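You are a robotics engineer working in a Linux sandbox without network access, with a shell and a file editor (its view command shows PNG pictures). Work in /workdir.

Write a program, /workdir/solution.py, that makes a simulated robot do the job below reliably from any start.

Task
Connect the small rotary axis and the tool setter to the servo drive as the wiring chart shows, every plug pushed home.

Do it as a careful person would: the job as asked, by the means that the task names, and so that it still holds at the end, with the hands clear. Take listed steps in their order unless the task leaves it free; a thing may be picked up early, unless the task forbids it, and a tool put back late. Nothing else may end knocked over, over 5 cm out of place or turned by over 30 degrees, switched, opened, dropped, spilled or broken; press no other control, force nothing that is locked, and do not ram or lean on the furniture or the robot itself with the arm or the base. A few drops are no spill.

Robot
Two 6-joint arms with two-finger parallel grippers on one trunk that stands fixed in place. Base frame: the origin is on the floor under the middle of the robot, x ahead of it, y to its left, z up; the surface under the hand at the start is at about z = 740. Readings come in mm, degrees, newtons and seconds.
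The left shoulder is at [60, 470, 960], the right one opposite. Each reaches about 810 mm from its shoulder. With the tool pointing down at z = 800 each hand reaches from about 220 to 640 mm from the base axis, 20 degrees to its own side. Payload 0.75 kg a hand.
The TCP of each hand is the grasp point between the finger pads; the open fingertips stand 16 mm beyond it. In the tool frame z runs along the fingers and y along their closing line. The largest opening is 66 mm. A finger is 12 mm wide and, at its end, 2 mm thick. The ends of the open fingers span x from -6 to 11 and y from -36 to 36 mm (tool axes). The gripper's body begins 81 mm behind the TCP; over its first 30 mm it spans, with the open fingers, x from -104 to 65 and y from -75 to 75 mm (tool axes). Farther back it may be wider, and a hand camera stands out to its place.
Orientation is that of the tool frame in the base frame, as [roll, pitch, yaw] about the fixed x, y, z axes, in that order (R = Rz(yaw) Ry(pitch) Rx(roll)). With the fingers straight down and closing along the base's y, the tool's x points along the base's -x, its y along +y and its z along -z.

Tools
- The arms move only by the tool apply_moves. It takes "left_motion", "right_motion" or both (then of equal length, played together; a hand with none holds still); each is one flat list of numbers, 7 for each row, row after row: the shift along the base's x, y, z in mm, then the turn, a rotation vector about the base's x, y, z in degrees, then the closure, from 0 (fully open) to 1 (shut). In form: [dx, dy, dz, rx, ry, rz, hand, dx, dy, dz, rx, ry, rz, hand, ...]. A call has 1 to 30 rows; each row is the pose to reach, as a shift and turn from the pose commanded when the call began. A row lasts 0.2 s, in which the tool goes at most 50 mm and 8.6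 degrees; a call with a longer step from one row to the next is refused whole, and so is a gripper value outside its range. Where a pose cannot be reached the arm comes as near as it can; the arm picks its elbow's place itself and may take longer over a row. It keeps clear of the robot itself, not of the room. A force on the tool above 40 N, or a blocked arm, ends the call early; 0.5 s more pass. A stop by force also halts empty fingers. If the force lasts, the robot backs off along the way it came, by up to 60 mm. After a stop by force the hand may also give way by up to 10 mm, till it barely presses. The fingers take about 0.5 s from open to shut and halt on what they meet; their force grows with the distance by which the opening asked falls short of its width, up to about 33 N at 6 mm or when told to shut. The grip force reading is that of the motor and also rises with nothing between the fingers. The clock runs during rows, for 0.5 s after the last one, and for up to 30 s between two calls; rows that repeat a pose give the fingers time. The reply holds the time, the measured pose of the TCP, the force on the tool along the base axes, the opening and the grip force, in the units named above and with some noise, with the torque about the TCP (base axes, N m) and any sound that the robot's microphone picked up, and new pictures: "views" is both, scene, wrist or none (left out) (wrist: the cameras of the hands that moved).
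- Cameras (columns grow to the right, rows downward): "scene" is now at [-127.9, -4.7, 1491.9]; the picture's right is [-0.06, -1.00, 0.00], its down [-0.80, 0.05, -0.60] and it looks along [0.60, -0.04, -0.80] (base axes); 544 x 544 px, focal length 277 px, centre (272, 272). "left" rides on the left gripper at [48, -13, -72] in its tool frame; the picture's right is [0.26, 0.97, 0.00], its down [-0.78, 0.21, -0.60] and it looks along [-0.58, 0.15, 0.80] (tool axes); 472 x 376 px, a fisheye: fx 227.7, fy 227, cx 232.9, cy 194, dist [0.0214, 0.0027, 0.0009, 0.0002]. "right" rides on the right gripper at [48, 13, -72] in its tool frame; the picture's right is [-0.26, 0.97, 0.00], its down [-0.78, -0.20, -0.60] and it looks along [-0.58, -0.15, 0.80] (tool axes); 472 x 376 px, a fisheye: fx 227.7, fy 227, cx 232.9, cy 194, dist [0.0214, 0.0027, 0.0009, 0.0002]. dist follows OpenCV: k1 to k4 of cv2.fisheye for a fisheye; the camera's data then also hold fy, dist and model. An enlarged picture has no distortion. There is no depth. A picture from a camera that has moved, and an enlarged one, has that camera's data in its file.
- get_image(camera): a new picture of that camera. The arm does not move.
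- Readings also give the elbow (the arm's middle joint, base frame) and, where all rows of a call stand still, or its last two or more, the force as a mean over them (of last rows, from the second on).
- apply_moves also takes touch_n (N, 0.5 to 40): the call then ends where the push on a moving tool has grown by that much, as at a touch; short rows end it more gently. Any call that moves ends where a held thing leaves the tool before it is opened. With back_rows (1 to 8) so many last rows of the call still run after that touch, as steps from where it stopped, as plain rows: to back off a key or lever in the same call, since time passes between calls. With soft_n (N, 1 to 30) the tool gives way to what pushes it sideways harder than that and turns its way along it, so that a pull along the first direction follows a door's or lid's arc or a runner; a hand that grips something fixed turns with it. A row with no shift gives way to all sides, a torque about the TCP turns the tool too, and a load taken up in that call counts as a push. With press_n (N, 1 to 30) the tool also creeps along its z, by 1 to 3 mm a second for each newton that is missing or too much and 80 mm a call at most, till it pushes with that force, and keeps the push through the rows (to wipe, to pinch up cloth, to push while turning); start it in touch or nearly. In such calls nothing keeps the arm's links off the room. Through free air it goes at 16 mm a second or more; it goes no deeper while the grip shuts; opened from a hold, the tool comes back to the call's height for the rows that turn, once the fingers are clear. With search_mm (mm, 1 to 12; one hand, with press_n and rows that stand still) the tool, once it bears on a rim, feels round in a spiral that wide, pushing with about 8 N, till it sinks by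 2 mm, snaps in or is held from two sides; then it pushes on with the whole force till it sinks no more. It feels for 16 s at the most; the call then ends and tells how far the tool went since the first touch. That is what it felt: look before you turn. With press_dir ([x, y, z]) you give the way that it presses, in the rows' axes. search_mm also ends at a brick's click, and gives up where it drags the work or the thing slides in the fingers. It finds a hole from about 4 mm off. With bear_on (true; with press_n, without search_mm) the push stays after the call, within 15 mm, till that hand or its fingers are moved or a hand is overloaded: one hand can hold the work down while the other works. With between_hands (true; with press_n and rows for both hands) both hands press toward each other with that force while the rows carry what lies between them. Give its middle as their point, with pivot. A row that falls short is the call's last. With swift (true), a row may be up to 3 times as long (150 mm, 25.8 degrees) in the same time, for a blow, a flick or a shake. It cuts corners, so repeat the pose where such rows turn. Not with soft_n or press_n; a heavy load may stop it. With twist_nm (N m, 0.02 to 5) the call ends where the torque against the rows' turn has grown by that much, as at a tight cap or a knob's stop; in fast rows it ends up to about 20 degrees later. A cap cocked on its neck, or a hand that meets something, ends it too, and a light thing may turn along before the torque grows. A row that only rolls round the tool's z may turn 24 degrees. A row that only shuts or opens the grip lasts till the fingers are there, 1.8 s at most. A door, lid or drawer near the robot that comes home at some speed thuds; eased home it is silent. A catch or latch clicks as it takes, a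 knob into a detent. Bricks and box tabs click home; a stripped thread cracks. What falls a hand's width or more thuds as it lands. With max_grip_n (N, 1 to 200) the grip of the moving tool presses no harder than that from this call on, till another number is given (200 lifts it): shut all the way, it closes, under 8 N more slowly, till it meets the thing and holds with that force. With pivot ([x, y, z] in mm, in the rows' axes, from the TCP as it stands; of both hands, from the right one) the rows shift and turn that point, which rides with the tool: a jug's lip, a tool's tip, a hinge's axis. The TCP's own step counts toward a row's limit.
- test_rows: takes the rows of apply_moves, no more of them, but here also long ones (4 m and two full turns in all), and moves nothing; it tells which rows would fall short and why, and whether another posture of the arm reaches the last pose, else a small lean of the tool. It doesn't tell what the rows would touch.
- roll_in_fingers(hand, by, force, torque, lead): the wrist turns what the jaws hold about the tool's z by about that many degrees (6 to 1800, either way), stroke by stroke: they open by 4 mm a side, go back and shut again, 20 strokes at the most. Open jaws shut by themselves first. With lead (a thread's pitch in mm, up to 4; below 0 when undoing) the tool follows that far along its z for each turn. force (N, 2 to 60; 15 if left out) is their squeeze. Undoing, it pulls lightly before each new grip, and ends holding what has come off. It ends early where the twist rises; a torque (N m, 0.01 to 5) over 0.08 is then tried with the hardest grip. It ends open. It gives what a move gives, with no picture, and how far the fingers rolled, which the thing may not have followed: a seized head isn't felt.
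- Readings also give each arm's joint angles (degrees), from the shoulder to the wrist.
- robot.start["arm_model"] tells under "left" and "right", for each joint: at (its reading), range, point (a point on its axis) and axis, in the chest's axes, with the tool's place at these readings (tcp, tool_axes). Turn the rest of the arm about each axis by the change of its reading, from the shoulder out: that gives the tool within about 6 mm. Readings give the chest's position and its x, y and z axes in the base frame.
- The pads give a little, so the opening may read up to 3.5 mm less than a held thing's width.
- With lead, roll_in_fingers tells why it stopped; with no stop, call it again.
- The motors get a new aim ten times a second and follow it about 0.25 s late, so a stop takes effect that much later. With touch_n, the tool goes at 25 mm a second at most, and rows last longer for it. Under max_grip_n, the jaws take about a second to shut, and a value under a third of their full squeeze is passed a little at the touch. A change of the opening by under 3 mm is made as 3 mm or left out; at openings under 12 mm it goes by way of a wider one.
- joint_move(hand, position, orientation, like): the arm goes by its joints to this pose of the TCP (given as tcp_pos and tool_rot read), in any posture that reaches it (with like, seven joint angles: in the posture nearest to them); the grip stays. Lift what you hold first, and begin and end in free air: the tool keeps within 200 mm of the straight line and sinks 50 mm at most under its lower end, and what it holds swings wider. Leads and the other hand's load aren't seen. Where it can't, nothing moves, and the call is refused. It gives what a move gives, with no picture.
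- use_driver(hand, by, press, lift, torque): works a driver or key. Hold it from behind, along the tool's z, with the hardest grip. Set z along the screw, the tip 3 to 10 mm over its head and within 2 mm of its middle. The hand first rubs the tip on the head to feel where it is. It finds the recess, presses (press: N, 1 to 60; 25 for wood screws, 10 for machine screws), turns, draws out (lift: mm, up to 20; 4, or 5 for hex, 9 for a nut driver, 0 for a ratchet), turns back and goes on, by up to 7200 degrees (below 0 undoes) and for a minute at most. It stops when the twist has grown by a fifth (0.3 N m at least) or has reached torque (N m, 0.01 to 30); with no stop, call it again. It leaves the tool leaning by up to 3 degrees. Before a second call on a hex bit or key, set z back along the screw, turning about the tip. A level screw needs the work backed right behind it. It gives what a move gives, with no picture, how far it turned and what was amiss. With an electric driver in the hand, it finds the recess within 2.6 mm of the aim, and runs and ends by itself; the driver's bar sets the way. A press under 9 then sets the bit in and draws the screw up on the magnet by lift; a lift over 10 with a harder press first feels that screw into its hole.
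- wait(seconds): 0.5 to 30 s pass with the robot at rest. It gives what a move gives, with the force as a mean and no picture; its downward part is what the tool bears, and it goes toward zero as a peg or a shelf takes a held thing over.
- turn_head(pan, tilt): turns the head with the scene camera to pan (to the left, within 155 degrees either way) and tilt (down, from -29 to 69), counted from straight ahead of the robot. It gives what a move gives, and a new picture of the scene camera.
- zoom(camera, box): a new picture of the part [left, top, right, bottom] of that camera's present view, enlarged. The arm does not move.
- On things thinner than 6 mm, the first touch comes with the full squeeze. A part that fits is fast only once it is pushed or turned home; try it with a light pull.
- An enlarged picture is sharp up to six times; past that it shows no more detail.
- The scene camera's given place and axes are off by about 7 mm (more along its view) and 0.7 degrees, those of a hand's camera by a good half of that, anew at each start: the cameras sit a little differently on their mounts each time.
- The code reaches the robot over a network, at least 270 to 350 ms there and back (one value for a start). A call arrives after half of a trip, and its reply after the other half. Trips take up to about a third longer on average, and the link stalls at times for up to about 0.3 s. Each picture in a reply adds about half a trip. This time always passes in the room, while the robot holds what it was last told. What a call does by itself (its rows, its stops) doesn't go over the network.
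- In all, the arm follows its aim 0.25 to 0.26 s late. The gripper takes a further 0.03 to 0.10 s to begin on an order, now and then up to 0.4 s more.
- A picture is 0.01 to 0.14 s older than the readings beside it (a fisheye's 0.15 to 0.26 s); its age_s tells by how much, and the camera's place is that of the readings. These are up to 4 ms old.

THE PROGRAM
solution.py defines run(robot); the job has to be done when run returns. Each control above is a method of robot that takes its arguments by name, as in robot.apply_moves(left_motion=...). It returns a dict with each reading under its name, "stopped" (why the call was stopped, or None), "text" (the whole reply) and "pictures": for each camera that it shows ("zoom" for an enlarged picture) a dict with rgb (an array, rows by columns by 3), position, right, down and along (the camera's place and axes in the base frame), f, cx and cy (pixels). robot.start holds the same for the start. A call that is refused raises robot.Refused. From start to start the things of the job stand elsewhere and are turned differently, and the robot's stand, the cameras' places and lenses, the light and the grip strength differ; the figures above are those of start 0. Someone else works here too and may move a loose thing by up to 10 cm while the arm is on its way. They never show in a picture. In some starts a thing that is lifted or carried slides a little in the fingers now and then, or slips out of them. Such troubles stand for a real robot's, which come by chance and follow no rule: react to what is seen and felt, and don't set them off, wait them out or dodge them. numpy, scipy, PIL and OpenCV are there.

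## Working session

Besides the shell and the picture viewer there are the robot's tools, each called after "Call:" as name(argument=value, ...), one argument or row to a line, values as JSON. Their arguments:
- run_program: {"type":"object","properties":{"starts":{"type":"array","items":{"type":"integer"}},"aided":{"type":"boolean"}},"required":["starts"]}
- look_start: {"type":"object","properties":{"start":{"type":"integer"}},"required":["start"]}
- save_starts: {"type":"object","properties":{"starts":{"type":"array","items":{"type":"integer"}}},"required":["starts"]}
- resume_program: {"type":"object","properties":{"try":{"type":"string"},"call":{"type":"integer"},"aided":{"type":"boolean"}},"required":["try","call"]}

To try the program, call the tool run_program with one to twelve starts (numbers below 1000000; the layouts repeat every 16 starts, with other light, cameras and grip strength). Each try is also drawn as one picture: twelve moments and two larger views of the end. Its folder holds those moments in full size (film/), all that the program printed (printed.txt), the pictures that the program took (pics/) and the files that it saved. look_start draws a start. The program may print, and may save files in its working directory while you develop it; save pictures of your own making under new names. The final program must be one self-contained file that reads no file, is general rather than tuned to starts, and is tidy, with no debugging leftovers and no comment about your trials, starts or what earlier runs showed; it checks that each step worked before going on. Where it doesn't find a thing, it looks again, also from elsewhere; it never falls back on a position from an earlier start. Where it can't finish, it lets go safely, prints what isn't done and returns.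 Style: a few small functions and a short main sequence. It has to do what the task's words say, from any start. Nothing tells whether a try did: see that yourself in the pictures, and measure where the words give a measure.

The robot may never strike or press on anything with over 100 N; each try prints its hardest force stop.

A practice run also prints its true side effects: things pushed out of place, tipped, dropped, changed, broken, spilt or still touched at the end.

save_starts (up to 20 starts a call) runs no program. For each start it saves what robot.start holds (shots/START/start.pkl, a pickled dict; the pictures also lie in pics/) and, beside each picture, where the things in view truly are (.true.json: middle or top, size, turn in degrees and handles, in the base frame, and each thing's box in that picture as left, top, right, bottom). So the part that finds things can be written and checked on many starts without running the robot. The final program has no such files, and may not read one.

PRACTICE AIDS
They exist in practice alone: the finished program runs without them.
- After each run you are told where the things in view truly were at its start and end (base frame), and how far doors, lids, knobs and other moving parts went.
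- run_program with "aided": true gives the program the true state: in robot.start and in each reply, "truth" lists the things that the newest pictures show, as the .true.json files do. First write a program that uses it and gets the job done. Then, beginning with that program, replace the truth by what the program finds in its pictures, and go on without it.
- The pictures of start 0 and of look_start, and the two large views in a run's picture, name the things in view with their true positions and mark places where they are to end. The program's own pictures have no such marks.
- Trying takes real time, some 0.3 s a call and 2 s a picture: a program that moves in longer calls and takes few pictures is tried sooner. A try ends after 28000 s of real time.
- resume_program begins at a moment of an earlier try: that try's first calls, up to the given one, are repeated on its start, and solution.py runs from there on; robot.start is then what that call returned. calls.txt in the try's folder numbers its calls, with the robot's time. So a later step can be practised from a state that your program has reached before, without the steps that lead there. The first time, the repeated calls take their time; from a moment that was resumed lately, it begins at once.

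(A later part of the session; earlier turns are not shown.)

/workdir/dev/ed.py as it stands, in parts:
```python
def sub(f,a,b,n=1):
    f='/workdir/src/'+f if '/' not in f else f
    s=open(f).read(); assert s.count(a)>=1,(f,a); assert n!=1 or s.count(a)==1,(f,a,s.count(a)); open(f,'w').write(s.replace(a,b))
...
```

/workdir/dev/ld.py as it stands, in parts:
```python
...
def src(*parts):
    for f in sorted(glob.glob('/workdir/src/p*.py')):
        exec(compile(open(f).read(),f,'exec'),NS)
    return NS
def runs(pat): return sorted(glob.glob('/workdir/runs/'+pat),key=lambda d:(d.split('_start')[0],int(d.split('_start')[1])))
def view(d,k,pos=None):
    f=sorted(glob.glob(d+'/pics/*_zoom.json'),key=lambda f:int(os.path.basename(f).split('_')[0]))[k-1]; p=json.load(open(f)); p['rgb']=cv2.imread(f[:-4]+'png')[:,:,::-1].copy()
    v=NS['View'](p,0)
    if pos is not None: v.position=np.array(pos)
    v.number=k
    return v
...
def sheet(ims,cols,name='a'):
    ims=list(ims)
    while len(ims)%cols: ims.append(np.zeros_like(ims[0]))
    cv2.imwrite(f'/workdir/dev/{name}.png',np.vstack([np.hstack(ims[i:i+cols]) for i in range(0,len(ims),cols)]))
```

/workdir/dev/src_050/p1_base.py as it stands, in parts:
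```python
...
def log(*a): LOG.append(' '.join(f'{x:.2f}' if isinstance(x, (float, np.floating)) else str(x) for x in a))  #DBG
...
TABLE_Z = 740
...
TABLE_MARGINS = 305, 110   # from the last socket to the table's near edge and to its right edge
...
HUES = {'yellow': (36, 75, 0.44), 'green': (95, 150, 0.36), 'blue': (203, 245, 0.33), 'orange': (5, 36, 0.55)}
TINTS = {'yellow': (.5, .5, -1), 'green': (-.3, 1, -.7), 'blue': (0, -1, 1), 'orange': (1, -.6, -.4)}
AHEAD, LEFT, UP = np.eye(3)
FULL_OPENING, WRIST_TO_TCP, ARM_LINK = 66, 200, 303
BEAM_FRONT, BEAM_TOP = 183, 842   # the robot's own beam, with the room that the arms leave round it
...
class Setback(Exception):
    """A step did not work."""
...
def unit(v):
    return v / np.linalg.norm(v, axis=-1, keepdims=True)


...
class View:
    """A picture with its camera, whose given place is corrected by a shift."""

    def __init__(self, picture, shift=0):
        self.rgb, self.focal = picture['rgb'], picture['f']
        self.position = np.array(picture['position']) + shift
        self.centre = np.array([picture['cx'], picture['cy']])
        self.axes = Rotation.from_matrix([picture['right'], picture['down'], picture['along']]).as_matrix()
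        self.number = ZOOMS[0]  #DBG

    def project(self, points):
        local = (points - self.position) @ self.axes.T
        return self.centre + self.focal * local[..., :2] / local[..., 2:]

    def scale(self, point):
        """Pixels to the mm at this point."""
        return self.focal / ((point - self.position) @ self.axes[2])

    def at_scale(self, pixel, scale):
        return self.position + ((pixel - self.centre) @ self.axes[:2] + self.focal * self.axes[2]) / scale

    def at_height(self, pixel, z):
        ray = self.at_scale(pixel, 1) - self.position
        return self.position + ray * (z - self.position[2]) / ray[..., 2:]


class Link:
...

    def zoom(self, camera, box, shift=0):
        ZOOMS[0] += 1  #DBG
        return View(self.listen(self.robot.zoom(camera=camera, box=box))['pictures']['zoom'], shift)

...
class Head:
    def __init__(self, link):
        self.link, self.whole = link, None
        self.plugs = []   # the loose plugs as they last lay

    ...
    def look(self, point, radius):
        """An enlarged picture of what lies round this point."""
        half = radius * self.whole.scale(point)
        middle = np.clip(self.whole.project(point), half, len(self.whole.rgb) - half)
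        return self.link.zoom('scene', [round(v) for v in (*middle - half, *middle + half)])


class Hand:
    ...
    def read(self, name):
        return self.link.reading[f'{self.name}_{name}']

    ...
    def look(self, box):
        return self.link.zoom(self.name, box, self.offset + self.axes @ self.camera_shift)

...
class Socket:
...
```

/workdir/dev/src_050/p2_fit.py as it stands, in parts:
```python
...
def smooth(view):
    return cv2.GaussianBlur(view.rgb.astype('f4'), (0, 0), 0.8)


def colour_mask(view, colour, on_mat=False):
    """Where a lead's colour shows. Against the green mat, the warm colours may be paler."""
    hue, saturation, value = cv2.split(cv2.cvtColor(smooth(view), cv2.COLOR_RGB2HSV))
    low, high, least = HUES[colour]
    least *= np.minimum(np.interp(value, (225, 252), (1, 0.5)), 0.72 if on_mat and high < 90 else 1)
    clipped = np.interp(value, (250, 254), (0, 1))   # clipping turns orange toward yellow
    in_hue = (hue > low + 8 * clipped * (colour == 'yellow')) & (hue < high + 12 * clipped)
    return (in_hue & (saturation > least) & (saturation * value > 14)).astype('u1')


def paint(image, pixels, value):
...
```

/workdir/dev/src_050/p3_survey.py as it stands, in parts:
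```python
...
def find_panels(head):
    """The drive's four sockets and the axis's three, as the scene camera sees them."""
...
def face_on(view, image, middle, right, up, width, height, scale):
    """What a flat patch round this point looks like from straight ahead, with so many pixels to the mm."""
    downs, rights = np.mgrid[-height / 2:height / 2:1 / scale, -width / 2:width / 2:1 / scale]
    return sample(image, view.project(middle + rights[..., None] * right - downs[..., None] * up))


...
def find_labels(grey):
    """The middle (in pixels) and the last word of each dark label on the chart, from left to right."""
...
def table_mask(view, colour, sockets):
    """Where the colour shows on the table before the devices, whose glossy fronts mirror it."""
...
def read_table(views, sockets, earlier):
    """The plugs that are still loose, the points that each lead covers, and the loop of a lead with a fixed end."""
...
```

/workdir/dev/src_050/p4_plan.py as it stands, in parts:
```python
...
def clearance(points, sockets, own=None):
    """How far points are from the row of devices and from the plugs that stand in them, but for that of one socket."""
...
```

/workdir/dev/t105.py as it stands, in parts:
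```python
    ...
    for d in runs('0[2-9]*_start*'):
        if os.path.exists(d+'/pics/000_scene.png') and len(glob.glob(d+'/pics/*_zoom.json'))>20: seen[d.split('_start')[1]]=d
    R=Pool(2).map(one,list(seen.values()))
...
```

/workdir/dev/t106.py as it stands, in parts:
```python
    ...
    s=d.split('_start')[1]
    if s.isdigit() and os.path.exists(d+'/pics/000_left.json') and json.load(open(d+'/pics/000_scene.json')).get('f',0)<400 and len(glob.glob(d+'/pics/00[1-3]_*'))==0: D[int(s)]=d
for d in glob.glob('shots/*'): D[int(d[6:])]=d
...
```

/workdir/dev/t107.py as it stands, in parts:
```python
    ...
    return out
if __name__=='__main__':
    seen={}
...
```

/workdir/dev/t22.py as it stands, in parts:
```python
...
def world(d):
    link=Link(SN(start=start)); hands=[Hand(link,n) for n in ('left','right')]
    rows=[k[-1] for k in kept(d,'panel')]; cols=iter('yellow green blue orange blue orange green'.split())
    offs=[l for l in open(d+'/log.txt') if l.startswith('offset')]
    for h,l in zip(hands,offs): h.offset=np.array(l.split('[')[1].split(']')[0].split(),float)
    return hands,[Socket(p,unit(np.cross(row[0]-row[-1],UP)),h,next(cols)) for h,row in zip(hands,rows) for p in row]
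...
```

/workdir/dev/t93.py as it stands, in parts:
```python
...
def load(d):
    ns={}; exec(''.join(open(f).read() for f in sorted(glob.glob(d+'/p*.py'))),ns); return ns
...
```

Call:
save_starts(
  starts=[1060,1061,1062,1063,1064,1065,1066,1067,1068,1069,1070,1071,1072,1073,1074,1075,1076,1077,1078,1079],
)

```text
shots/1060: start.pkl, pics/000_scene.true.json, pics/000_right.true.json, pics/000_left.true.json
shots/1061: start.pkl, pics/000_scene.true.json, pics/000_right.true.json, pics/000_left.true.json
shots/1062: start.pkl, pics/000_scene.true.json, pics/000_right.true.json, pics/000_left.true.json
shots/1063: start.pkl, pics/000_scene.true.json, pics/000_right.true.json, pics/000_left.true.json
shots/1064: start.pkl, pics/000_scene.true.json, pics/000_right.true.json, pics/000_left.true.json
shots/1065: start.pkl, pics/000_scene.true.json, pics/000_right.true.json, pics/000_left.true.json
shots/1066: start.pkl, pics/000_scene.true.json, pics/000_right.true.json, pics/000_left.true.json
shots/1067: start.pkl, pics/000_scene.true.json, pics/000_right.true.json, pics/000_left.true.json
shots/1068: start.pkl, pics/000_scene.true.json, pics/000_right.true.json, pics/000_left.true.json
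shots/1069: start.pkl, pics/000_scene.true.json, pics/000_right.true.json, pics/000_left.true.json
shots/1070: start.pkl, pics/000_scene.true.json, pics/000_right.true.json, pics/000_left.true.json
shots/1071: start.pkl, pics/000_scene.true.json, pics/000_right.true.json, pics/000_left.true.json
shots/1072: start.pkl, pics/000_scene.true.json, pics/000_right.true.json, pics/000_left.true.json
shots/1073: start.pkl, pics/000_scene.true.json, pics/000_right.true.json, pics/000_left.true.json
shots/1074: start.pkl, pics/000_scene.true.json, pics/000_right.true.json, pics/000_left.true.json
shots/1075: start.pkl, pics/000_scene.true.json, pics/000_right.true.json, pics/000_left.true.json
shots/1076: start.pkl, pics/000_scene.true.json, pics/000_right.true.json, pics/000_left.true.json
shots/1077: start.pkl, pics/000_scene.true.json, pics/000_right.true.json, pics/000_left.true.json
shots/1078: start.pkl, pics/000_scene.true.json, pics/000_right.true.json, pics/000_left.true.json
shots/1079: start.pkl, pics/000_scene.true.json, pics/000_right.true.json, pics/000_left.true.json
```

Call:
save_starts(
  starts=[1080,1081,1082,1083,1084,1085,1086,1087,1088,1089,1090,1091,1092,1093,1094,1095,1096,1097,1098,1099],
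)

```text
shots/1080: start.pkl, pics/000_scene.true.json, pics/000_right.true.json, pics/000_left.true.json
shots/1081: start.pkl, pics/000_scene.true.json, pics/000_right.true.json, pics/000_left.true.json
shots/1082: start.pkl, pics/000_scene.true.json, pics/000_right.true.json, pics/000_left.true.json
shots/1083: start.pkl, pics/000_scene.true.json, pics/000_right.true.json, pics/000_left.true.json
shots/1084: start.pkl, pics/000_scene.true.json, pics/000_right.true.json, pics/000_left.true.json
shots/1085: start.pkl, pics/000_scene.true.json, pics/000_right.true.json, pics/000_left.true.json
shots/1086: start.pkl, pics/000_scene.true.json, pics/000_right.true.json, pics/000_left.true.json
shots/1087: start.pkl, pics/000_scene.true.json, pics/000_right.true.json, pics/000_left.true.json
shots/1088: start.pkl, pics/000_scene.true.json, pics/000_right.true.json, pics/000_left.true.json
shots/1089: start.pkl, pics/000_scene.true.json, pics/000_right.true.json, pics/000_left.true.json
shots/1090: start.pkl, pics/000_scene.true.json, pics/000_right.true.json, pics/000_left.true.json
shots/1091: start.pkl, pics/000_scene.true.json, pics/000_right.true.json, pics/000_left.true.json
shots/1092: start.pkl, pics/000_scene.true.json, pics/000_right.true.json, pics/000_left.true.json
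shots/1093: start.pkl, pics/000_scene.true.json, pics/000_right.true.json, pics/000_left.true.json
shots/1094: start.pkl, pics/000_scene.true.json, pics/000_right.true.json, pics/000_left.true.json
shots/1095: start.pkl, pics/000_scene.true.json, pics/000_right.true.json, pics/000_left.true.json
shots/1096: start.pkl, pics/000_scene.true.json, pics/000_right.true.json, pics/000_left.true.json
shots/1097: start.pkl, pics/000_scene.true.json, pics/000_right.true.json, pics/000_left.true.json
shots/1098: start.pkl, pics/000_scene.true.json, pics/000_right.true.json, pics/000_left.true.json
shots/1099: start.pkl, pics/000_scene.true.json, pics/000_right.true.json, pics/000_left.true.json
```

Call:
save_starts(
  starts=[1100,1101,1102,1103,1104,1105,1106,1107,1108,1109,1110,1111,1112,1113,1114,1115,1116,1117,1118,1119],
)

```text
shots/1100: start.pkl, pics/000_scene.true.json, pics/000_right.true.json, pics/000_left.true.json
shots/1101: start.pkl, pics/000_scene.true.json, pics/000_right.true.json, pics/000_left.true.json
shots/1102: start.pkl, pics/000_scene.true.json, pics/000_right.true.json, pics/000_left.true.json
shots/1103: start.pkl, pics/000_scene.true.json, pics/000_right.true.json, pics/000_left.true.json
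shots/1104: start.pkl, pics/000_scene.true.json, pics/000_right.true.json, pics/000_left.true.json
shots/1105: start.pkl, pics/000_scene.true.json, pics/000_right.true.json, pics/000_left.true.json
shots/1106: start.pkl, pics/000_scene.true.json, pics/000_right.true.json, pics/000_left.true.json
shots/1107: start.pkl, pics/000_scene.true.json, pics/000_right.true.json, pics/000_left.true.json
shots/1108: start.pkl, pics/000_scene.true.json, pics/000_right.true.json, pics/000_left.true.json
shots/1109: start.pkl, pics/000_scene.true.json, pics/000_right.true.json, pics/000_left.true.json
shots/1110: start.pkl, pics/000_scene.true.json, pics/000_right.true.json, pics/000_left.true.json
shots/1111: start.pkl, pics/000_scene.true.json, pics/000_right.true.json, pics/000_left.true.json
shots/1112: start.pkl, pics/000_scene.true.json, pics/000_right.true.json, pics/000_left.true.json
shots/1113: start.pkl, pics/000_scene.true.json, pics/000_right.true.json, pics/000_left.true.json
shots/1114: start.pkl, pics/000_scene.true.json, pics/000_right.true.json, pics/000_left.true.json
shots/1115: start.pkl, pics/000_scene.true.json, pics/000_right.true.json, pics/000_left.true.json
shots/1116: start.pkl, pics/000_scene.true.json, pics/000_right.true.json, pics/000_left.true.json
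shots/1117: start.pkl, pics/000_scene.true.json, pics/000_right.true.json, pics/000_left.true.json
shots/1118: start.pkl, pics/000_scene.true.json, pics/000_right.true.json, pics/000_left.true.json
shots/1119: start.pkl, pics/000_scene.true.json, pics/000_right.true.json, pics/000_left.true.json
```

Call:
save_starts(
  starts=[1120,1121,1122,1123,1124,1125,1126,1127,1128,1129,1130,1131,1132,1133,1134,1135,1136,1137,1138,1139],
)

```text
shots/1120: start.pkl, pics/000_scene.true.json, pics/000_right.true.json, pics/000_left.true.json
shots/1121: start.pkl, pics/000_scene.true.json, pics/000_right.true.json, pics/000_left.true.json
shots/1122: start.pkl, pics/000_scene.true.json, pics/000_right.true.json, pics/000_left.true.json
shots/1123: start.pkl, pics/000_scene.true.json, pics/000_right.true.json, pics/000_left.true.json
shots/1124: start.pkl, pics/000_scene.true.json, pics/000_right.true.json, pics/000_left.true.json
shots/1125: start.pkl, pics/000_scene.true.json, pics/000_right.true.json, pics/000_left.true.json
shots/1126: start.pkl, pics/000_scene.true.json, pics/000_right.true.json, pics/000_left.true.json
shots/1127: start.pkl, pics/000_scene.true.json, pics/000_right.true.json, pics/000_left.true.json
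shots/1128: start.pkl, pics/000_scene.true.json, pics/000_right.true.json, pics/000_left.true.json
shots/1129: start.pkl, pics/000_scene.true.json, pics/000_right.true.json, pics/000_left.true.json
shots/1130: start.pkl, pics/000_scene.true.json, pics/000_right.true.json, pics/000_left.true.json
shots/1131: start.pkl, pics/000_scene.true.json, pics/000_right.true.json, pics/000_left.true.json
shots/1132: start.pkl, pics/000_scene.true.json, pics/000_right.true.json, pics/000_left.true.json
shots/1133: start.pkl, pics/000_scene.true.json, pics/000_right.true.json, pics/000_left.true.json
shots/1134: start.pkl, pics/000_scene.true.json, pics/000_right.true.json, pics/000_left.true.json
shots/1135: start.pkl, pics/000_scene.true.json, pics/000_right.true.json, pics/000_left.true.json
shots/1136: start.pkl, pics/000_scene.true.json, pics/000_right.true.json, pics/000_left.true.json
shots/1137: start.pkl, pics/000_scene.true.json, pics/000_right.true.json, pics/000_left.true.json
shots/1138: start.pkl, pics/000_scene.true.json, pics/000_right.true.json, pics/000_left.true.json
shots/1139: start.pkl, pics/000_scene.true.json, pics/000_right.true.json, pics/000_left.true.json
```

Call:
save_starts(
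  starts=[1140,1141,1142,1143,1144,1145,1146,1147,1148,1149,1150,1151,1152,1153,1154,1155,1156,1157,1158,1159],
)

```text
shots/1140: start.pkl, pics/000_scene.true.json, pics/000_right.true.json, pics/000_left.true.json
shots/1141: start.pkl, pics/000_scene.true.json, pics/000_right.true.json, pics/000_left.true.json
shots/1142: start.pkl, pics/000_scene.true.json, pics/000_right.true.json, pics/000_left.true.json
shots/1143: start.pkl, pics/000_scene.true.json, pics/000_right.true.json, pics/000_left.true.json
shots/1144: start.pkl, pics/000_scene.true.json, pics/000_right.true.json, pics/000_left.true.json
shots/1145: start.pkl, pics/000_scene.true.json, pics/000_right.true.json, pics/000_left.true.json
shots/1146: start.pkl, pics/000_scene.true.json, pics/000_right.true.json, pics/000_left.true.json
shots/1147: start.pkl, pics/000_scene.true.json, pics/000_right.true.json, pics/000_left.true.json
shots/1148: start.pkl, pics/000_scene.true.json, pics/000_right.true.json, pics/000_left.true.json
shots/1149: start.pkl, pics/000_scene.true.json, pics/000_right.true.json, pics/000_left.true.json
shots/1150: start.pkl, pics/000_scene.true.json, pics/000_right.true.json, pics/000_left.true.json
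shots/1151: start.pkl, pics/000_scene.true.json, pics/000_right.true.json, pics/000_left.true.json
shots/1152: start.pkl, pics/000_scene.true.json, pics/000_right.true.json, pics/000_left.true.json
shots/1153: start.pkl, pics/000_scene.true.json, pics/000_right.true.json, pics/000_left.true.json
shots/1154: start.pkl, pics/000_scene.true.json, pics/000_right.true.json, pics/000_left.true.json
shots/1155: start.pkl, pics/000_scene.true.json, pics/000_right.true.json, pics/000_left.true.json
shots/1156: start.pkl, pics/000_scene.true.json, pics/000_right.true.json, pics/000_left.true.json
shots/1157: start.pkl, pics/000_scene.true.json, pics/000_right.true.json, pics/000_left.true.json
shots/1158: start.pkl, pics/000_scene.true.json, pics/000_right.true.json, pics/000_left.true.json
shots/1159: start.pkl, pics/000_scene.true.json, pics/000_right.true.json, pics/000_left.true.json
```

Call:
save_starts(
  starts=[1160,1161,1162,1163,1164,1165,1166,1167,1168,1169,1170,1171,1172,1173,1174,1175,1176,1177,1178,1179],
)

```text
shots/1160: start.pkl, pics/000_scene.true.json, pics/000_right.true.json, pics/000_left.true.json
shots/1161: start.pkl, pics/000_scene.true.json, pics/000_right.true.json, pics/000_left.true.json
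shots/1162: start.pkl, pics/000_scene.true.json, pics/000_right.true.json, pics/000_left.true.json
shots/1163: start.pkl, pics/000_scene.true.json, pics/000_right.true.json, pics/000_left.true.json
shots/1164: start.pkl, pics/000_scene.true.json, pics/000_right.true.json, pics/000_left.true.json
shots/1165: start.pkl, pics/000_scene.true.json, pics/000_right.true.json, pics/000_left.true.json
shots/1166: start.pkl, pics/000_scene.true.json, pics/000_right.true.json, pics/000_left.true.json
shots/1167: start.pkl, pics/000_scene.true.json, pics/000_right.true.json, pics/000_left.true.json
shots/1168: start.pkl, pics/000_scene.true.json, pics/000_right.true.json, pics/000_left.true.json
shots/1169: start.pkl, pics/000_scene.true.json, pics/000_right.true.json, pics/000_left.true.json
shots/1170: start.pkl, pics/000_scene.true.json, pics/000_right.true.json, pics/000_left.true.json
shots/1171: start.pkl, pics/000_scene.true.json, pics/000_right.true.json, pics/000_left.true.json
shots/1172: start.pkl, pics/000_scene.true.json, pics/000_right.true.json, pics/000_left.true.json
shots/1173: start.pkl, pics/000_scene.true.json, pics/000_right.true.json, pics/000_left.true.json
shots/1174: start.pkl, pics/000_scene.true.json, pics/000_right.true.json, pics/000_left.true.json
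shots/1175: start.pkl, pics/000_scene.true.json, pics/000_right.true.json, pics/000_left.true.json
shots/1176: start.pkl, pics/000_scene.true.json, pics/000_right.true.json, pics/000_left.true.json
shots/1177: start.pkl, pics/000_scene.true.json, pics/000_right.true.json, pics/000_left.true.json
shots/1178: start.pkl, pics/000_scene.true.json, pics/000_right.true.json, pics/000_left.true.json
shots/1179: start.pkl, pics/000_scene.true.json, pics/000_right.true.json, pics/000_left.true.json
```

Call:
save_starts(
  starts=[1180,1181,1182,1183,1184,1185,1186,1187,1188,1189,1190,1191,1192,1193,1194,1195,1196,1197,1198,1199],
)

```text
shots/1180: start.pkl, pics/000_scene.true.json, pics/000_right.true.json, pics/000_left.true.json
shots/1181: start.pkl, pics/000_scene.true.json, pics/000_right.true.json, pics/000_left.true.json
shots/1182: start.pkl, pics/000_scene.true.json, pics/000_right.true.json, pics/000_left.true.json
shots/1183: start.pkl, pics/000_scene.true.json, pics/000_right.true.json, pics/000_left.true.json
shots/1184: start.pkl, pics/000_scene.true.json, pics/000_right.true.json, pics/000_left.true.json
shots/1185: start.pkl, pics/000_scene.true.json, pics/000_right.true.json, pics/000_left.true.json
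shots/1186: start.pkl, pics/000_scene.true.json, pics/000_right.true.json, pics/000_left.true.json
shots/1187: start.pkl, pics/000_scene.true.json, pics/000_right.true.json, pics/000_left.true.json
shots/1188: start.pkl, pics/000_scene.true.json, pics/000_right.true.json, pics/000_left.true.json
shots/1189: start.pkl, pics/000_scene.true.json, pics/000_right.true.json, pics/000_left.true.json
shots/1190: start.pkl, pics/000_scene.true.json, pics/000_right.true.json, pics/000_left.true.json
shots/1191: start.pkl, pics/000_scene.true.json, pics/000_right.true.json, pics/000_left.true.json
shots/1192: start.pkl, pics/000_scene.true.json, pics/000_right.true.json, pics/000_left.true.json
shots/1193: start.pkl, pics/000_scene.true.json, pics/000_right.true.json, pics/000_left.true.json
shots/1194: start.pkl, pics/000_scene.true.json, pics/000_right.true.json, pics/000_left.true.json
shots/1195: start.pkl, pics/000_scene.true.json, pics/000_right.true.json, pics/000_left.true.json
shots/1196: start.pkl, pics/000_scene.true.json, pics/000_right.true.json, pics/000_left.true.json
shots/1197: start.pkl, pics/000_scene.true.json, pics/000_right.true.json, pics/000_left.true.json
shots/1198: start.pkl, pics/000_scene.true.json, pics/000_right.true.json, pics/000_left.true.json
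shots/1199: start.pkl, pics/000_scene.true.json, pics/000_right.true.json, pics/000_left.true.json
```

```bash
cd /workdir && sed -i "s/ and len(glob.glob(d+'\/pics\/00\[1-3\]_\*'))==0:/ and json.load(open(d+'\/pics\/000_scene.json')).get('f',0)<400 and d[5:8] not in ('044','046','049') and int(d[5:8])>=25:/" dev/t106.py && python3 dev/t106.py && python3 - <<'EOF'
import pickle,numpy as np,cv2
R=pickle.load(open('/workdir/dev/t106.pkl','rb'))
im=np.full((500,1500,3),255,'u1')
for n,c in enumerate(('scene','left','right')):
    for (s,cc),r in R.items():
        if cc==c and not np.isnan(r['mat'][0]):
            m=r['mat']; x=np.log(m[0]/m[1]); y=np.log(m[2]/m[1])
            p=(int(n*500+250+(x+0.25)*700),int(250-(y+0.05)*700)); cv2.circle(im,p,2,(0,0,0),-1)
            if np.hypot((x+0.23)/0.1,(y+0.05)/0.13)>1: cv2.putText(im,str(s),p,0,0.35,(0,0,255),1)
cv2.imwrite('/workdir/dev/a.png',im)
EOF
```

```text
== scene 357
mat h 357 44:114 162:134 80:134 1140:135 | 163 | 1100:184 1103:185 43:187 1092:187 38:188 204:189
mat s 357 44:13 1154:14 87:15 55:15 | 22 | 84:29 1173:29 86:30 38:30 43:33 204:42
mat v 357 200:86 187:87 11:88 1024:90 | 125 | 204:170 156:174 1120:176 1059:185 1091:187 211:191
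orange h 357 1167:21 193:21 1115:21 1175:21 | 26 | 1032:32 1025:32 211:34 1059:34 204:34 156:34
orange v 357 187:177 11:179 1026:185 200:186 | 232 | 112:250 1081:251 44:251 206:252 1139:253 1096:255
yellow h 356 1154:41 96:42 1115:42 1087:42 | 48 | 1059:59 56:59 1091:59 1125:60 1044:60 204:69
yellow v 356 11:148 86:161 88:168 75:172 | 236 | 14:255 1059:255 9:255 19:255 1141:255 56:255
== left 357
mat h 357 1109:106 48:120 162:127 1030:128 | 163 | 174:185 1041:185 77:186 1092:186 1176:187 192:187
mat s 357 195:12 48:12 1132:12 210:12 | 19 | 45:28 202:29 77:29 26:30 1176:31 1060:34
mat v 357 1144:113 1080:116 205:116 162:118 | 156 | 1011:211 1091:213 44:219 1111:224 101:227 1038:229
orange h 348 1080:24 183:24 1024:25 205:25 | 29 | 168:36 1111:36 1126:36 1011:37 101:37 44:41
orange v 348 1030:149 1014:165 1126:166 150:169 | 246 | 1068:254 73:254 1112:254 184:255 180:255 92:255
yellow h 318 183:43 172:43 157:43 1109:44 | 52 | 1013:60 1041:60 1176:62 1008:63 192:63 1060:65
yellow v 318 92:170 1043:180 207:184 172:190 | 244 | 101:255 99:255 34:255 8:255 6:255 1:255
== right 357
mat h 353 51:112 70:114 1198:123 61:124 | 161 | 10:186 175:187 1194:188 1112:189 1079:189 191:194
mat s 353 49:10 34:10 191:11 51:11 | 18 | 7:27 10:27 92:27 1194:28 60:29 175:32
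mat v 353 1107:102 1177:111 1013:112 58:114 | 166 | 1070:219 7:228 1103:229 1096:234 1006:234 1188:238
orange h 323 191:23 1115:24 58:24 1016:24 | 30 | 1120:38 1188:39 206:41 1112:41 1070:44 1096:46
orange v 323 1107:186 1173:192 1135:196 2:203 | 248 | 74:254 1198:255 193:255 1017:255 206:255 183:255
yellow h 216 202:45 1170:45 1177:45 70:46 | 54 | 151:60 1061:60 1136:61 1171:61 7:64 1173:66
yellow v 216 19:158 1036:160 13:162 1182:168 | 249 | 1072:255 1165:255 1189:255 1187:255 1186:255 1185:255
```

View /workdir/dev/a.png

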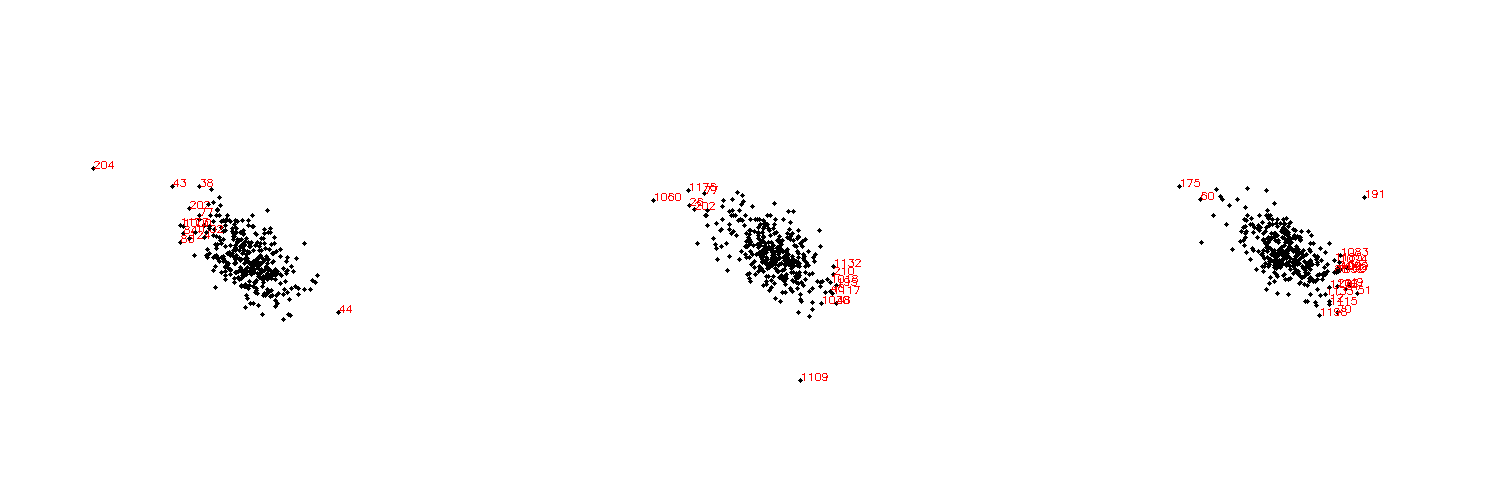

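```bash
cd /workdir && cat > dev/t108.py <<'EOF'
import sys; sys.path.insert(0,'/workdir/dev')
from ld import *; globals().update(src())
from multiprocessing import Pool
cv2.setNumThreads(1)
def pic(f):
    j=json.load(open(f)); j['rgb']=cv2.imread(f[:-4]+'png')[...,::-1].copy(); return j
def load(d):
    files=sorted(glob.glob(d+'/pics/*_zoom.json'),key=lambda f:int(os.path.basename(f).split('_')[0])); fs=iter(files)
    class H:
        def look(s,*a): return View(pic(next(fs)))
    h=H(); rows=find_panels(h); mid=np.vstack(rows).mean(0)+[200,0,130]; chart=h.look()
    cols=iter('yellow green blue orange blue orange green'.split())
    S=[Socket(p,unit(np.cross(row[0]-row[-1],UP)),None,next(cols)) for row in rows for p in row]
    V=[]; hand=False
    for f in fs:
        z=json.load(open(f))['position'][2]; hand|=z<1300
        if hand and z>1300: V.append(View(pic(f)))
        if len(V)==3: break
    return S,chart,mid,V or [View(pic(f)) for f in files[1:4]]
def warm(d):
    S,chart,mid,V=load(d); out=[]
    for v in V:
        m=cv2.erode(table_mask(v,'yellow',S)|table_mask(v,'orange',S),np.ones((3,3),'u1'))
        out.append(cv2.cvtColor(smooth(v),cv2.COLOR_RGB2HSV)[m>0])
    return d[14:],np.vstack(out)
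if __name__=='__main__':
    seen={}
    for d in runs('0[3-9]*_start*'):
        if os.path.exists(d+'/pics/000_scene.png') and len(glob.glob(d+'/pics/*_zoom.json'))>20 and d[14:17] not in ('044','046','049'): seen[d.split('_start')[1]]=d
    R=Pool(2).map(warm,list(seen.values())); pickle.dump(R,open('dev/t108.pkl','wb'))
    R.sort(key=lambda r:np.percentile(r[1][:,0],30))
    ims=[]
    for d,P in R[:4]+R[len(R)//2:len(R)//2+2]+R[-12:]:
        Hh,_,_=np.histogram2d(P[:,2],P[:,0],bins=(np.linspace(60,256,99),np.arange(10,81,0.5)))
        im=cv2.resize((255-np.clip(60*np.log1p(Hh[::-1]),0,255)).astype('u1'),(280,250),interpolation=cv2.INTER_NEAREST); im=cv2.cvtColor(im,cv2.COLOR_GRAY2BGR)
        for h in (20,30,40,50,60,70): cv2.putText(im,str(h),((h-10)*4-8,247),0,0.35,(255,0,0),1)
        cv2.line(im,(104,0),(104,235),(0,0,255),1); cv2.putText(im,d,(110,225),0,0.5,(0,0,255),1); im[:,0]=0; im[0]=0; ims.append(im)
    sheet(ims,6)
EOF
time python3 dev/t108.py
```

```text
real	0m29.640s
user	0m47.878s
sys	0m4.511s
```

View /workdir/dev/a.png

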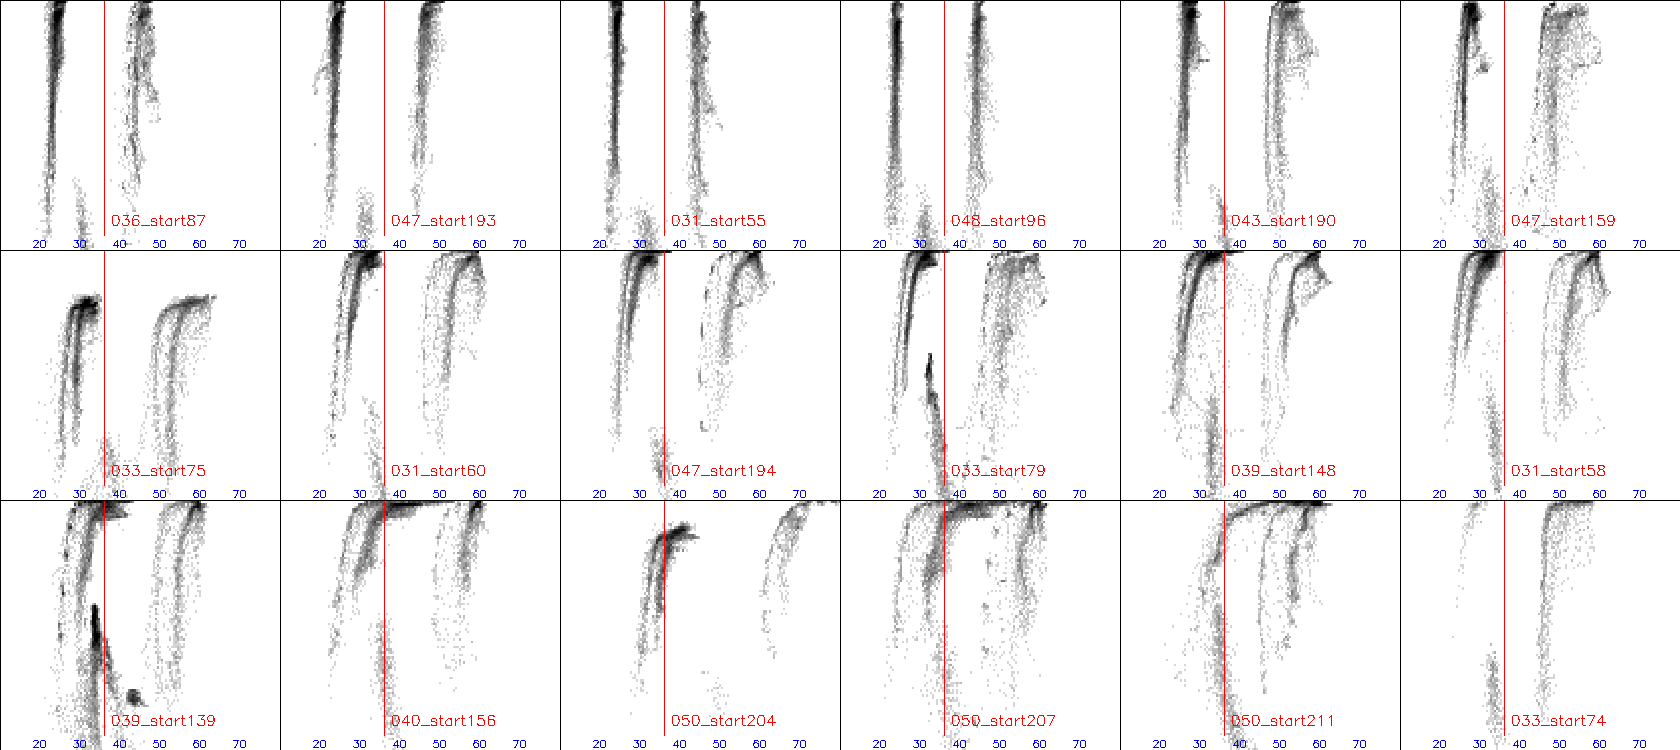

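```bash
cd /workdir && grep -n "read_chart" -A22 src/p3_survey.py | sed -n 1,26p | grep -n DBG; grep -n "def survey" -A24 src/p3_survey.py | grep DBG; python3 - <<'EOF'
import sys; sys.path.insert(0,'dev')
from ed import *
P='src/p1_base.py'
sub(P,'''AHEAD, LEFT, UP = np.eye(3)
''','''CHART_HUES = {'orange': 27, 'yellow': 49, 'green': 122, 'blue': 219}   # of its lines, in a camera with no colour cast
AHEAD, LEFT, UP = np.eye(3)
''')
sub(P,'''    """A picture with its camera, whose given place is corrected by a shift."""

    def __init__(self, picture, shift=0):
        self.rgb, self.focal = picture['rgb'], picture['f']
''','''    """A picture with its camera, whose given place is corrected by a shift, and the hues it gives the chart's lines."""

    def __init__(self, picture, shift=0, hues=CHART_HUES):
        self.rgb, self.focal, self.hues = picture['rgb'], picture['f'], hues
''')
sub(P,'''    def zoom(self, camera, box, shift=0):
''','''    def zoom(self, camera, box, **corrections):
''')
sub(P,'''['pictures']['zoom'], shift)''','''['pictures']['zoom'], **corrections)''')
sub(P,'''        self.link, self.whole = link, None
''','''        self.link, self.whole, self.hues = link, None, CHART_HUES
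''')
sub(P,'''(*middle - half, *middle + half)])''','''(*middle - half, *middle + half)], hues=self.hues)''')
sub(P,'''self.link.zoom(self.name, box, self.offset + self.axes @ self.camera_shift)''','''self.link.zoom(self.name, box, shift=self.offset + self.axes @ self.camera_shift)''')
P='src/p2_fit.py'
sub(P,'''    low, high, least = HUES[colour]
    least *= np.minimum(np.interp(value, (225, 252), (1, 0.5)), 0.72 if on_mat and high < 90 else 1)
    clipped = np.interp(value, (250, 254), (0, 1))   # clipping turns orange toward yellow
    in_hue = (hue > low + 8 * clipped * (colour == 'yellow')) & (hue < high + 12 * clipped)
''','''    low, high, least = HUES[colour]
    least *= np.minimum(np.interp(value, (225, 252), (1, 0.5)), 0.72 if on_mat and high < 90 else 1)
    usual, shown = ([0, *hues.values(), 360] for hues in (CHART_HUES, view.hues))
    low, high, between = np.interp((low, high, HUES['yellow'][0]), usual, shown)
    clipped = np.interp(value, (250, 254), (0, 60 - between))   # clipping turns orange toward pure yellow
    in_hue = (hue > low + clipped / 3 * (colour == 'yellow')) & (hue < high + clipped / 2)
''')
EOF
grep -n "def read_chart" -A18 src/p3_survey.py; grep -n "def survey" -A22 src/p3_survey.py;  python3 - <<'EOF'
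import pickle
for r in pickle.load(open('/workdir/dev/t105.pkl','rb')):
    if r[2][1,0]<100: print(r)
EOF
```

```text
21:97-    log('likeness', likeness[sockets, words] * 100, np.sort(likeness, 1)[:, -2] * 100)  #DBG
77:def read_chart(view, middle):
78-    """For each lead's colour, the last word of the label at either end of its line."""
79-    def flat(image):
80-        return face_on(view, image, middle, -LEFT, UP, 660, 300, 2)
81-
82-    labels = find_labels(flat(smooth(view).max(2)))
83-    masks, chart = {colour: flat(colour_mask(view, colour)) for colour in TINTS}, {}
84-    columns = [sorted(column, key=itemgetter(1)) for column in (labels[:4], labels[4:])]
85-    for (x0, y0, first), (x1, y1, second) in zip(*columns):
86-        line = np.s_[(y0 + y1) // 2 - 30:(y0 + y1) // 2 + 40, x0:x1]
87-        chart[max(TINTS, key=lambda colour: masks[colour][line].sum())] = first, second
88-    if len(labels) != 8 or len(chart) != 4:
89-        raise Setback('the chart could not be read')
90-    return chart
91-
92-
93-def lead_for_each_socket(chart, socket_words):
94-    colours, chart_words = zip(*((colour, word) for colour, words in chart.items() for word in words))
95-    likeness = np.array(socket_words) @ np.array(chart_words).T
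126:def survey(head, hands, aside):
127-    """The sockets from left to right, each with the hand that serves it and the colour that the chart gives it."""
128-    for hand in hands:
129-        hand.park()
130-    head.turn(aside / 4)
131-    rows = find_panels(head)
132-    chart_middle = np.vstack(rows).mean(0) + [200, 0, 130]
133-    chart, words = read_chart(head.look(chart_middle, 330), chart_middle), []
134-    for hand, row in zip(hands, rows):
135-        calibrate_camera(hand)
136-        words += visit_panel(hand, row, aside)
137-        hand.park()
138-    colours = iter(lead_for_each_socket(chart, words))
139-    return [Socket(point, unit(np.cross(row[0] - row[-1], UP)), hand, next(colours))
140-            for hand, row in zip(hands, rows) for point in row]
141-
142-
143-def table_mask(view, colour, sockets):
144-    """Where the colour shows on the table before the devices, whose glossy fronts mirror it."""
145-    mask = colour_mask(view, colour, on_mat=True)
146-    points = view.at_height(np.argwhere(mask)[:, ::-1], TABLE_Z + 12)
147-    low, high = sockets[-1].point[:2] - TABLE_MARGINS, sockets[0].point[:2] + [60, 330]
148-    mask[mask > 0] = (clearance(points, sockets) > 0) & ((low < points[:, :2]) & (points[:, :2] < high)).all(1)
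('036_start87', 8, array([[ 42.190044  ,   0.8418779 , 248.08325   ],
       [ 29.8238    ,   0.2758044 , 243.82596   ],
       [220.9542    ,   0.5642116 , 145.109     ],
       [ 23.443726  ,   0.85318303, 244.889     ]], dtype=float32), np.float32(0.3210925))
```

```bash
cd /workdir && python3 - <<'EOF'
import sys; sys.path.insert(0,'dev')
from ed import *
P='src/p3_survey.py'
s=open(P).read(); a=s.index('def read_chart'); b=s.index('def lead_for_each_socket')
s=s[:a]+'''def line_hue(image, x, y):
    """The hue of the coloured line that runs level through the paper near this pixel."""
    patch = image[y - 30:y + 40, x - 60:x + 60]
    tinge = np.ptp(patch / np.median(patch, axis=(0, 1)), axis=2)
    return np.median(cv2.cvtColor(patch, cv2.COLOR_RGB2HSV)[tinge.argmax(0), range(patch.shape[1]), 0])


def read_chart(view, middle):
    """For each lead's colour: the last word of the label at either end of its line, and the hue that the line shows."""
    image = face_on(view, smooth(view), middle, -LEFT, UP, 660, 300, 2)
    labels = find_labels(image.max(2))
    if len(labels) != 8:
        raise Setback('the chart could not be read')
    columns = [sorted(column, key=itemgetter(1)) for column in (labels[:4], labels[4:])]
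    lines = [((first, second), line_hue(image, (x0 + x1) // 2, (y0 + y1) // 2))
             for (x0, y0, first), (x1, y1, second) in zip(*columns)]
    words, hues = zip(*sorted(lines, key=itemgetter(1)))
    log('chart hues', np.array(hues))  #DBG
    if abs(np.subtract(hues, list(CHART_HUES.values()))).max() > 35 or min(np.diff(hues)) < 8:
        raise Setback('the colours on the chart could not be told apart')
    return dict(zip(CHART_HUES, words)), dict(zip(CHART_HUES, hues))


'''+s[b:]
open(P,'w').write(s)
sub(P,'''    chart, words = read_chart(head.look(chart_middle, 330), chart_middle), []
''','''    chart, head.hues = read_chart(head.look(chart_middle, 330), chart_middle)
    words = []
''')
EOF
cat > dev/t109.py <<'EOF'
import sys; sys.path.insert(0,'/workdir/dev')
from t108 import *
def one(d):
    S,chart,mid,V=load(d)
    try: words,hues=read_chart(chart,mid)
    except Setback as e: return d[14:],str(e)
    comps=[]
    for v in V:
        hsv=cv2.cvtColor(smooth(v),cv2.COLOR_RGB2HSV); m=((hsv[...,0]<88)&(hsv[...,1]>0.3)&(hsv[...,2]>140)).astype('u1')
        pts=v.at_height(np.argwhere(m)[:,::-1],TABLE_Z+12); low,high=S[-1].point[:2]-TABLE_MARGINS+[10,10],S[0].point[:2]+[60,330]
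        m[m>0]=(clearance(pts,S)>0)&((low<pts[:,:2])&(pts[:,:2]<high)).all(1)
        m=cv2.erode(m,np.ones((3,3),'u1')); n,lab=cv2.connectedComponents(m)
        for k in range(1,n):
            if (lab==k).sum()>150: comps.append((v,lab==k,np.median(hsv[lab==k][:,0])))
    h=[c[2] for c in comps]; thr=(min(h)+max(h))/2; res=[]
    for H in (CHART_HUES,hues):
        for v in V: v.hues=H
        M={(id(v),c):colour_mask(v,c,True) for v in V for c in HUES}
        row=[]
        for col in ('orange','yellow'):
            cs=[c for c in comps if (c[2]>thr)==(col=='yellow')]; n=sum(c[1].sum() for c in cs)
            row+=[100*sum(M[id(v),k][m].sum() for v,m,_ in cs)/n for k in ((col,'yellow' if col=='orange' else 'orange'))]
        t=read_table(V,S,[]); sc=[sorted([l.score for l in t.plugs if l.colour==c]+[0,0])[-1 if c=='yellow' else -2] for c in HUES]
        res.append(row+[100*x for x in sc]+[len(t.traces[c]) for c in HUES])
    return d[14:],np.array(list(hues.values())),np.array(res)
if __name__=='__main__':
    seen={}
    for d in runs((sys.argv[1:] or ['0[3-9]*'])[0]+'_start*'):
        if os.path.exists(d+'/pics/000_scene.png') and len(glob.glob(d+'/pics/*_zoom.json'))>20 and d[14:17] not in ('044','046','049'): seen[d.split('_start')[1]]=d
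    R=Pool(2).map(one,list(seen.values())); pickle.dump(R,open('dev/t109.pkl','wb'))
    print(len(R),[r for r in R if len(r)==2]); R=[r for r in R if len(r)==3]
    H=np.array([r[1] for r in R]); print('hues',np.percentile(H,[0,50,100],axis=0))
    np.set_printoptions(precision=0)
    for d,h,r in R:
        if abs(r[0,:8]-r[1,:8]).max()>4 or (abs(r[0,8:]-r[1,8:])/r[0,8:]).max()>0.06 or len(R)<13: print(d,h,'\n',r)
EOF
time python3 dev/t109.py
```

```text
multiprocessing.pool.RemoteTraceback: 
"""
Traceback (most recent call last):
  File "/workdir/dev/t109.py", line 22, in one
    row+=[100*sum(M[id(v),k][m].sum() for v,m,_ in cs)/n for k in ((col,'yellow' if col=='orange' else 'orange'))]
          ~~~~~~~~~~~~~~~~~~~~~~~~~~~~~~~~~~~~~~~~~~~~^~
ZeroDivisionError: division by zero
"""

The above exception was the direct cause of the following exception:

Traceback (most recent call last):
  File "/workdir/dev/t109.py", line 30, in <module>
    R=Pool(2).map(one,list(seen.values())); pickle.dump(R,open('dev/t109.pkl','wb'))
ZeroDivisionError: division by zero

real	3m43.522s
user	7m5.716s
sys	0m3.425s
```

```bash
cd /workdir && sed -i 's/n=sum(c\[1\].sum() for c in cs)/n=sum(c[1].sum() for c in cs)+1e-9/; s/h=\[c\[2\] for c in comps\];/h=[c[2] for c in comps] or [0];/; s#/r\[0,8:\])#/(r[0,8:]+1))#' dev/t109.py && time python3 dev/t109.py
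```

```text
125 []
hues [[ 23.6  42.5 113.5 217.3]
 [ 26.8  48.7 123.6 219.3]
 [ 39.3  68.6 136.3 221.3]]
031_start56 [ 28.  50. 131. 220.] 
 [[ 100.    0.  100.    0.   90.   93.   92.   93.  715. 1065. 1266. 1073.]
 [ 100.    0.  100.    0.   90.   93.   93.   93.  729. 1148. 1223. 1073.]]
033_start66 [ 28.  51. 129. 219.] 
 [[ 100.    0.  100.    0.   91.   92.   90.   93.  697. 1040. 1257. 1074.]
 [ 100.    0.  100.    0.   91.   92.   91.   93.  712. 1113. 1218. 1074.]]
039_start77 [ 27.  49. 131. 220.] 
 [[  73.   27.   56.   44.   90.   93.   91.   92.  698. 1076. 1276. 1107.]
 [  73.   27.   56.   44.   90.   93.   91.   92.  700. 1176. 1235. 1109.]]
036_start87 [ 24.  42. 117. 220.] 
 [[ 100.    0.  100.   11.   84.   92.   88.   91.  754. 1102. 1053. 1213.]
 [ 100.    0.  100.    1.   84.   91.   88.   91.  767. 1102. 1053. 1158.]]
036_start95 [ 28.  52. 115. 220.] 
 [[ 100.    0.  100.    0.   78.   91.   93.   93.  787. 1169. 1168. 1138.]
 [ 100.    0.  100.    0.   82.   91.   92.   93.  787. 1164. 1185. 1138.]]
037_start84 [ 29.  52. 130. 219.] 
 [[ 100.    0.  100.    0.   89.   93.   91.   91.  739. 1095. 1349. 1134.]
 [ 100.    0.  100.    0.   89.   91.   91.   91.  763. 1172. 1329. 1143.]]
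037_start86 [ 29.  52. 129. 217.] 
 [[ 100.    0.  100.    0.   91.   93.   93.   92.  688. 1147. 1116. 1017.]
 [ 100.    0.  100.    0.   91.   92.   93.   92.  710. 1234. 1120. 1030.]]
038_start114 [ 26.  45. 121. 219.] 
 [[ 100.    0.  100.   11.   83.   91.   93.   88.  810. 1098. 1212. 1298.]
 [ 100.    0.  100.    2.   83.   91.   93.   88.  810. 1098. 1216. 1258.]]
038_start119 [ 25.  46. 124. 219.] 
 [[ 100.    0.  100.    5.   87.   94.   93.   92.  758. 1224. 1144. 1143.]
 [ 100.    0.  100.    0.   87.   94.   93.   92.  757. 1224. 1140. 1109.]]
038_start127 [ 27.  49. 130. 219.] 
 [[ 100.    0.  100.    0.   80.   92.   89.   94.  742. 1190. 1346. 1135.]
 [ 100.    0.  100.    0.   80.   91.   90.   94.  748. 1298. 1309. 1135.]]
039_start139 [ 31.  59. 125. 219.] 
 [[  83.   18.  100.    0.   85.   93.   93.   84.  968. 1104. 1147. 1450.]
 [ 100.    0.  100.    0.   89.   93.   93.   88.  899. 1115. 1142. 1640.]]
040_start156 [ 29.  53. 129. 220.] 
 [[  78.   32.  100.    0.   90.   91.   92.   86.  919. 1115. 1198.  626.]
 [  90.   14.  100.    0.   90.   92.   93.   89.  763. 1151. 1161.  821.]]
040_start157 [ 25.  45. 123. 219.] 
 [[  75.   26.   54.   49.   88.   91.   90.   92.  717. 1092. 1150. 1191.]
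 [  73.   27.   55.   45.   88.   91.   90.   92.  723. 1092. 1143. 1168.]]
042_start177 [ 27.  50. 131. 219.] 
 [[ 100.    0.  100.    0.   92.   94.   92.   94.  702. 1091. 1205.  965.]
 [ 100.    0.  100.    0.   92.   95.   92.   94.  706. 1173. 1181.  965.]]
042_start179 [ 25.  45. 122. 220.] 
 [[ 100.    0.  100.    0.   89.   90.   92.   93.  694. 1075. 1194. 1178.]
 [  96.    4.  100.    0.   89.   90.   92.   93.  692. 1075. 1188. 1129.]]
043_start191 [ 28.  52. 129. 220.] 
 [[ 100.    0.  100.    0.   78.   92.   89.   92.  725. 1139. 1339. 1045.]
 [ 100.    0.  100.    0.   78.   92.   90.   92.  731. 1245. 1292. 1047.]]
048_start192 [ 27.  49. 130. 219.] 
 [[ 100.    0.  100.    0.   91.   91.   90.   93.  719. 1064. 1151. 1125.]
 [ 100.    0.  100.    0.   91.   91.   90.   93.  723. 1140. 1115. 1125.]]
050_start202 [ 28.  51. 130. 219.] 
 [[ 100.    0.  100.    0.   91.   90.   84.   90.  718. 1004. 1158.  977.]
 [ 100.    0.  100.    0.   91.   93.   83.   90.  720. 1093. 1138.  977.]]
050_start204 [ 35.  69. 136. 219.] 
 [[  28.   72.  100.    0.   89.   87.   91.    0. 1025.  869. 1237.  197.]
 [  95.    0.  100.    0.   91.   91.   93.   55.  627. 1051. 1173.  711.]]
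050_start207 [ 29.  54. 128. 219.] 
 [[  52.   58.  100.    0.   79.   91.   92.   72. 1293. 1217. 1214.  411.]
 [  72.   35.  100.    0.   80.   91.   92.   75. 1014. 1225. 1192.  728.]]
050_start211 [ 39.  60. 116. 219.] 
 [[  31.   77.   98.    2.   77.   90.   94.    0.  972. 1101. 1131.   50.]
 [  77.   30.   92.    9.   77.   90.   94.    0.  764. 1101. 1142.  249.]]
real	3m45.371s
user	7m14.054s
sys	0m3.568s
```

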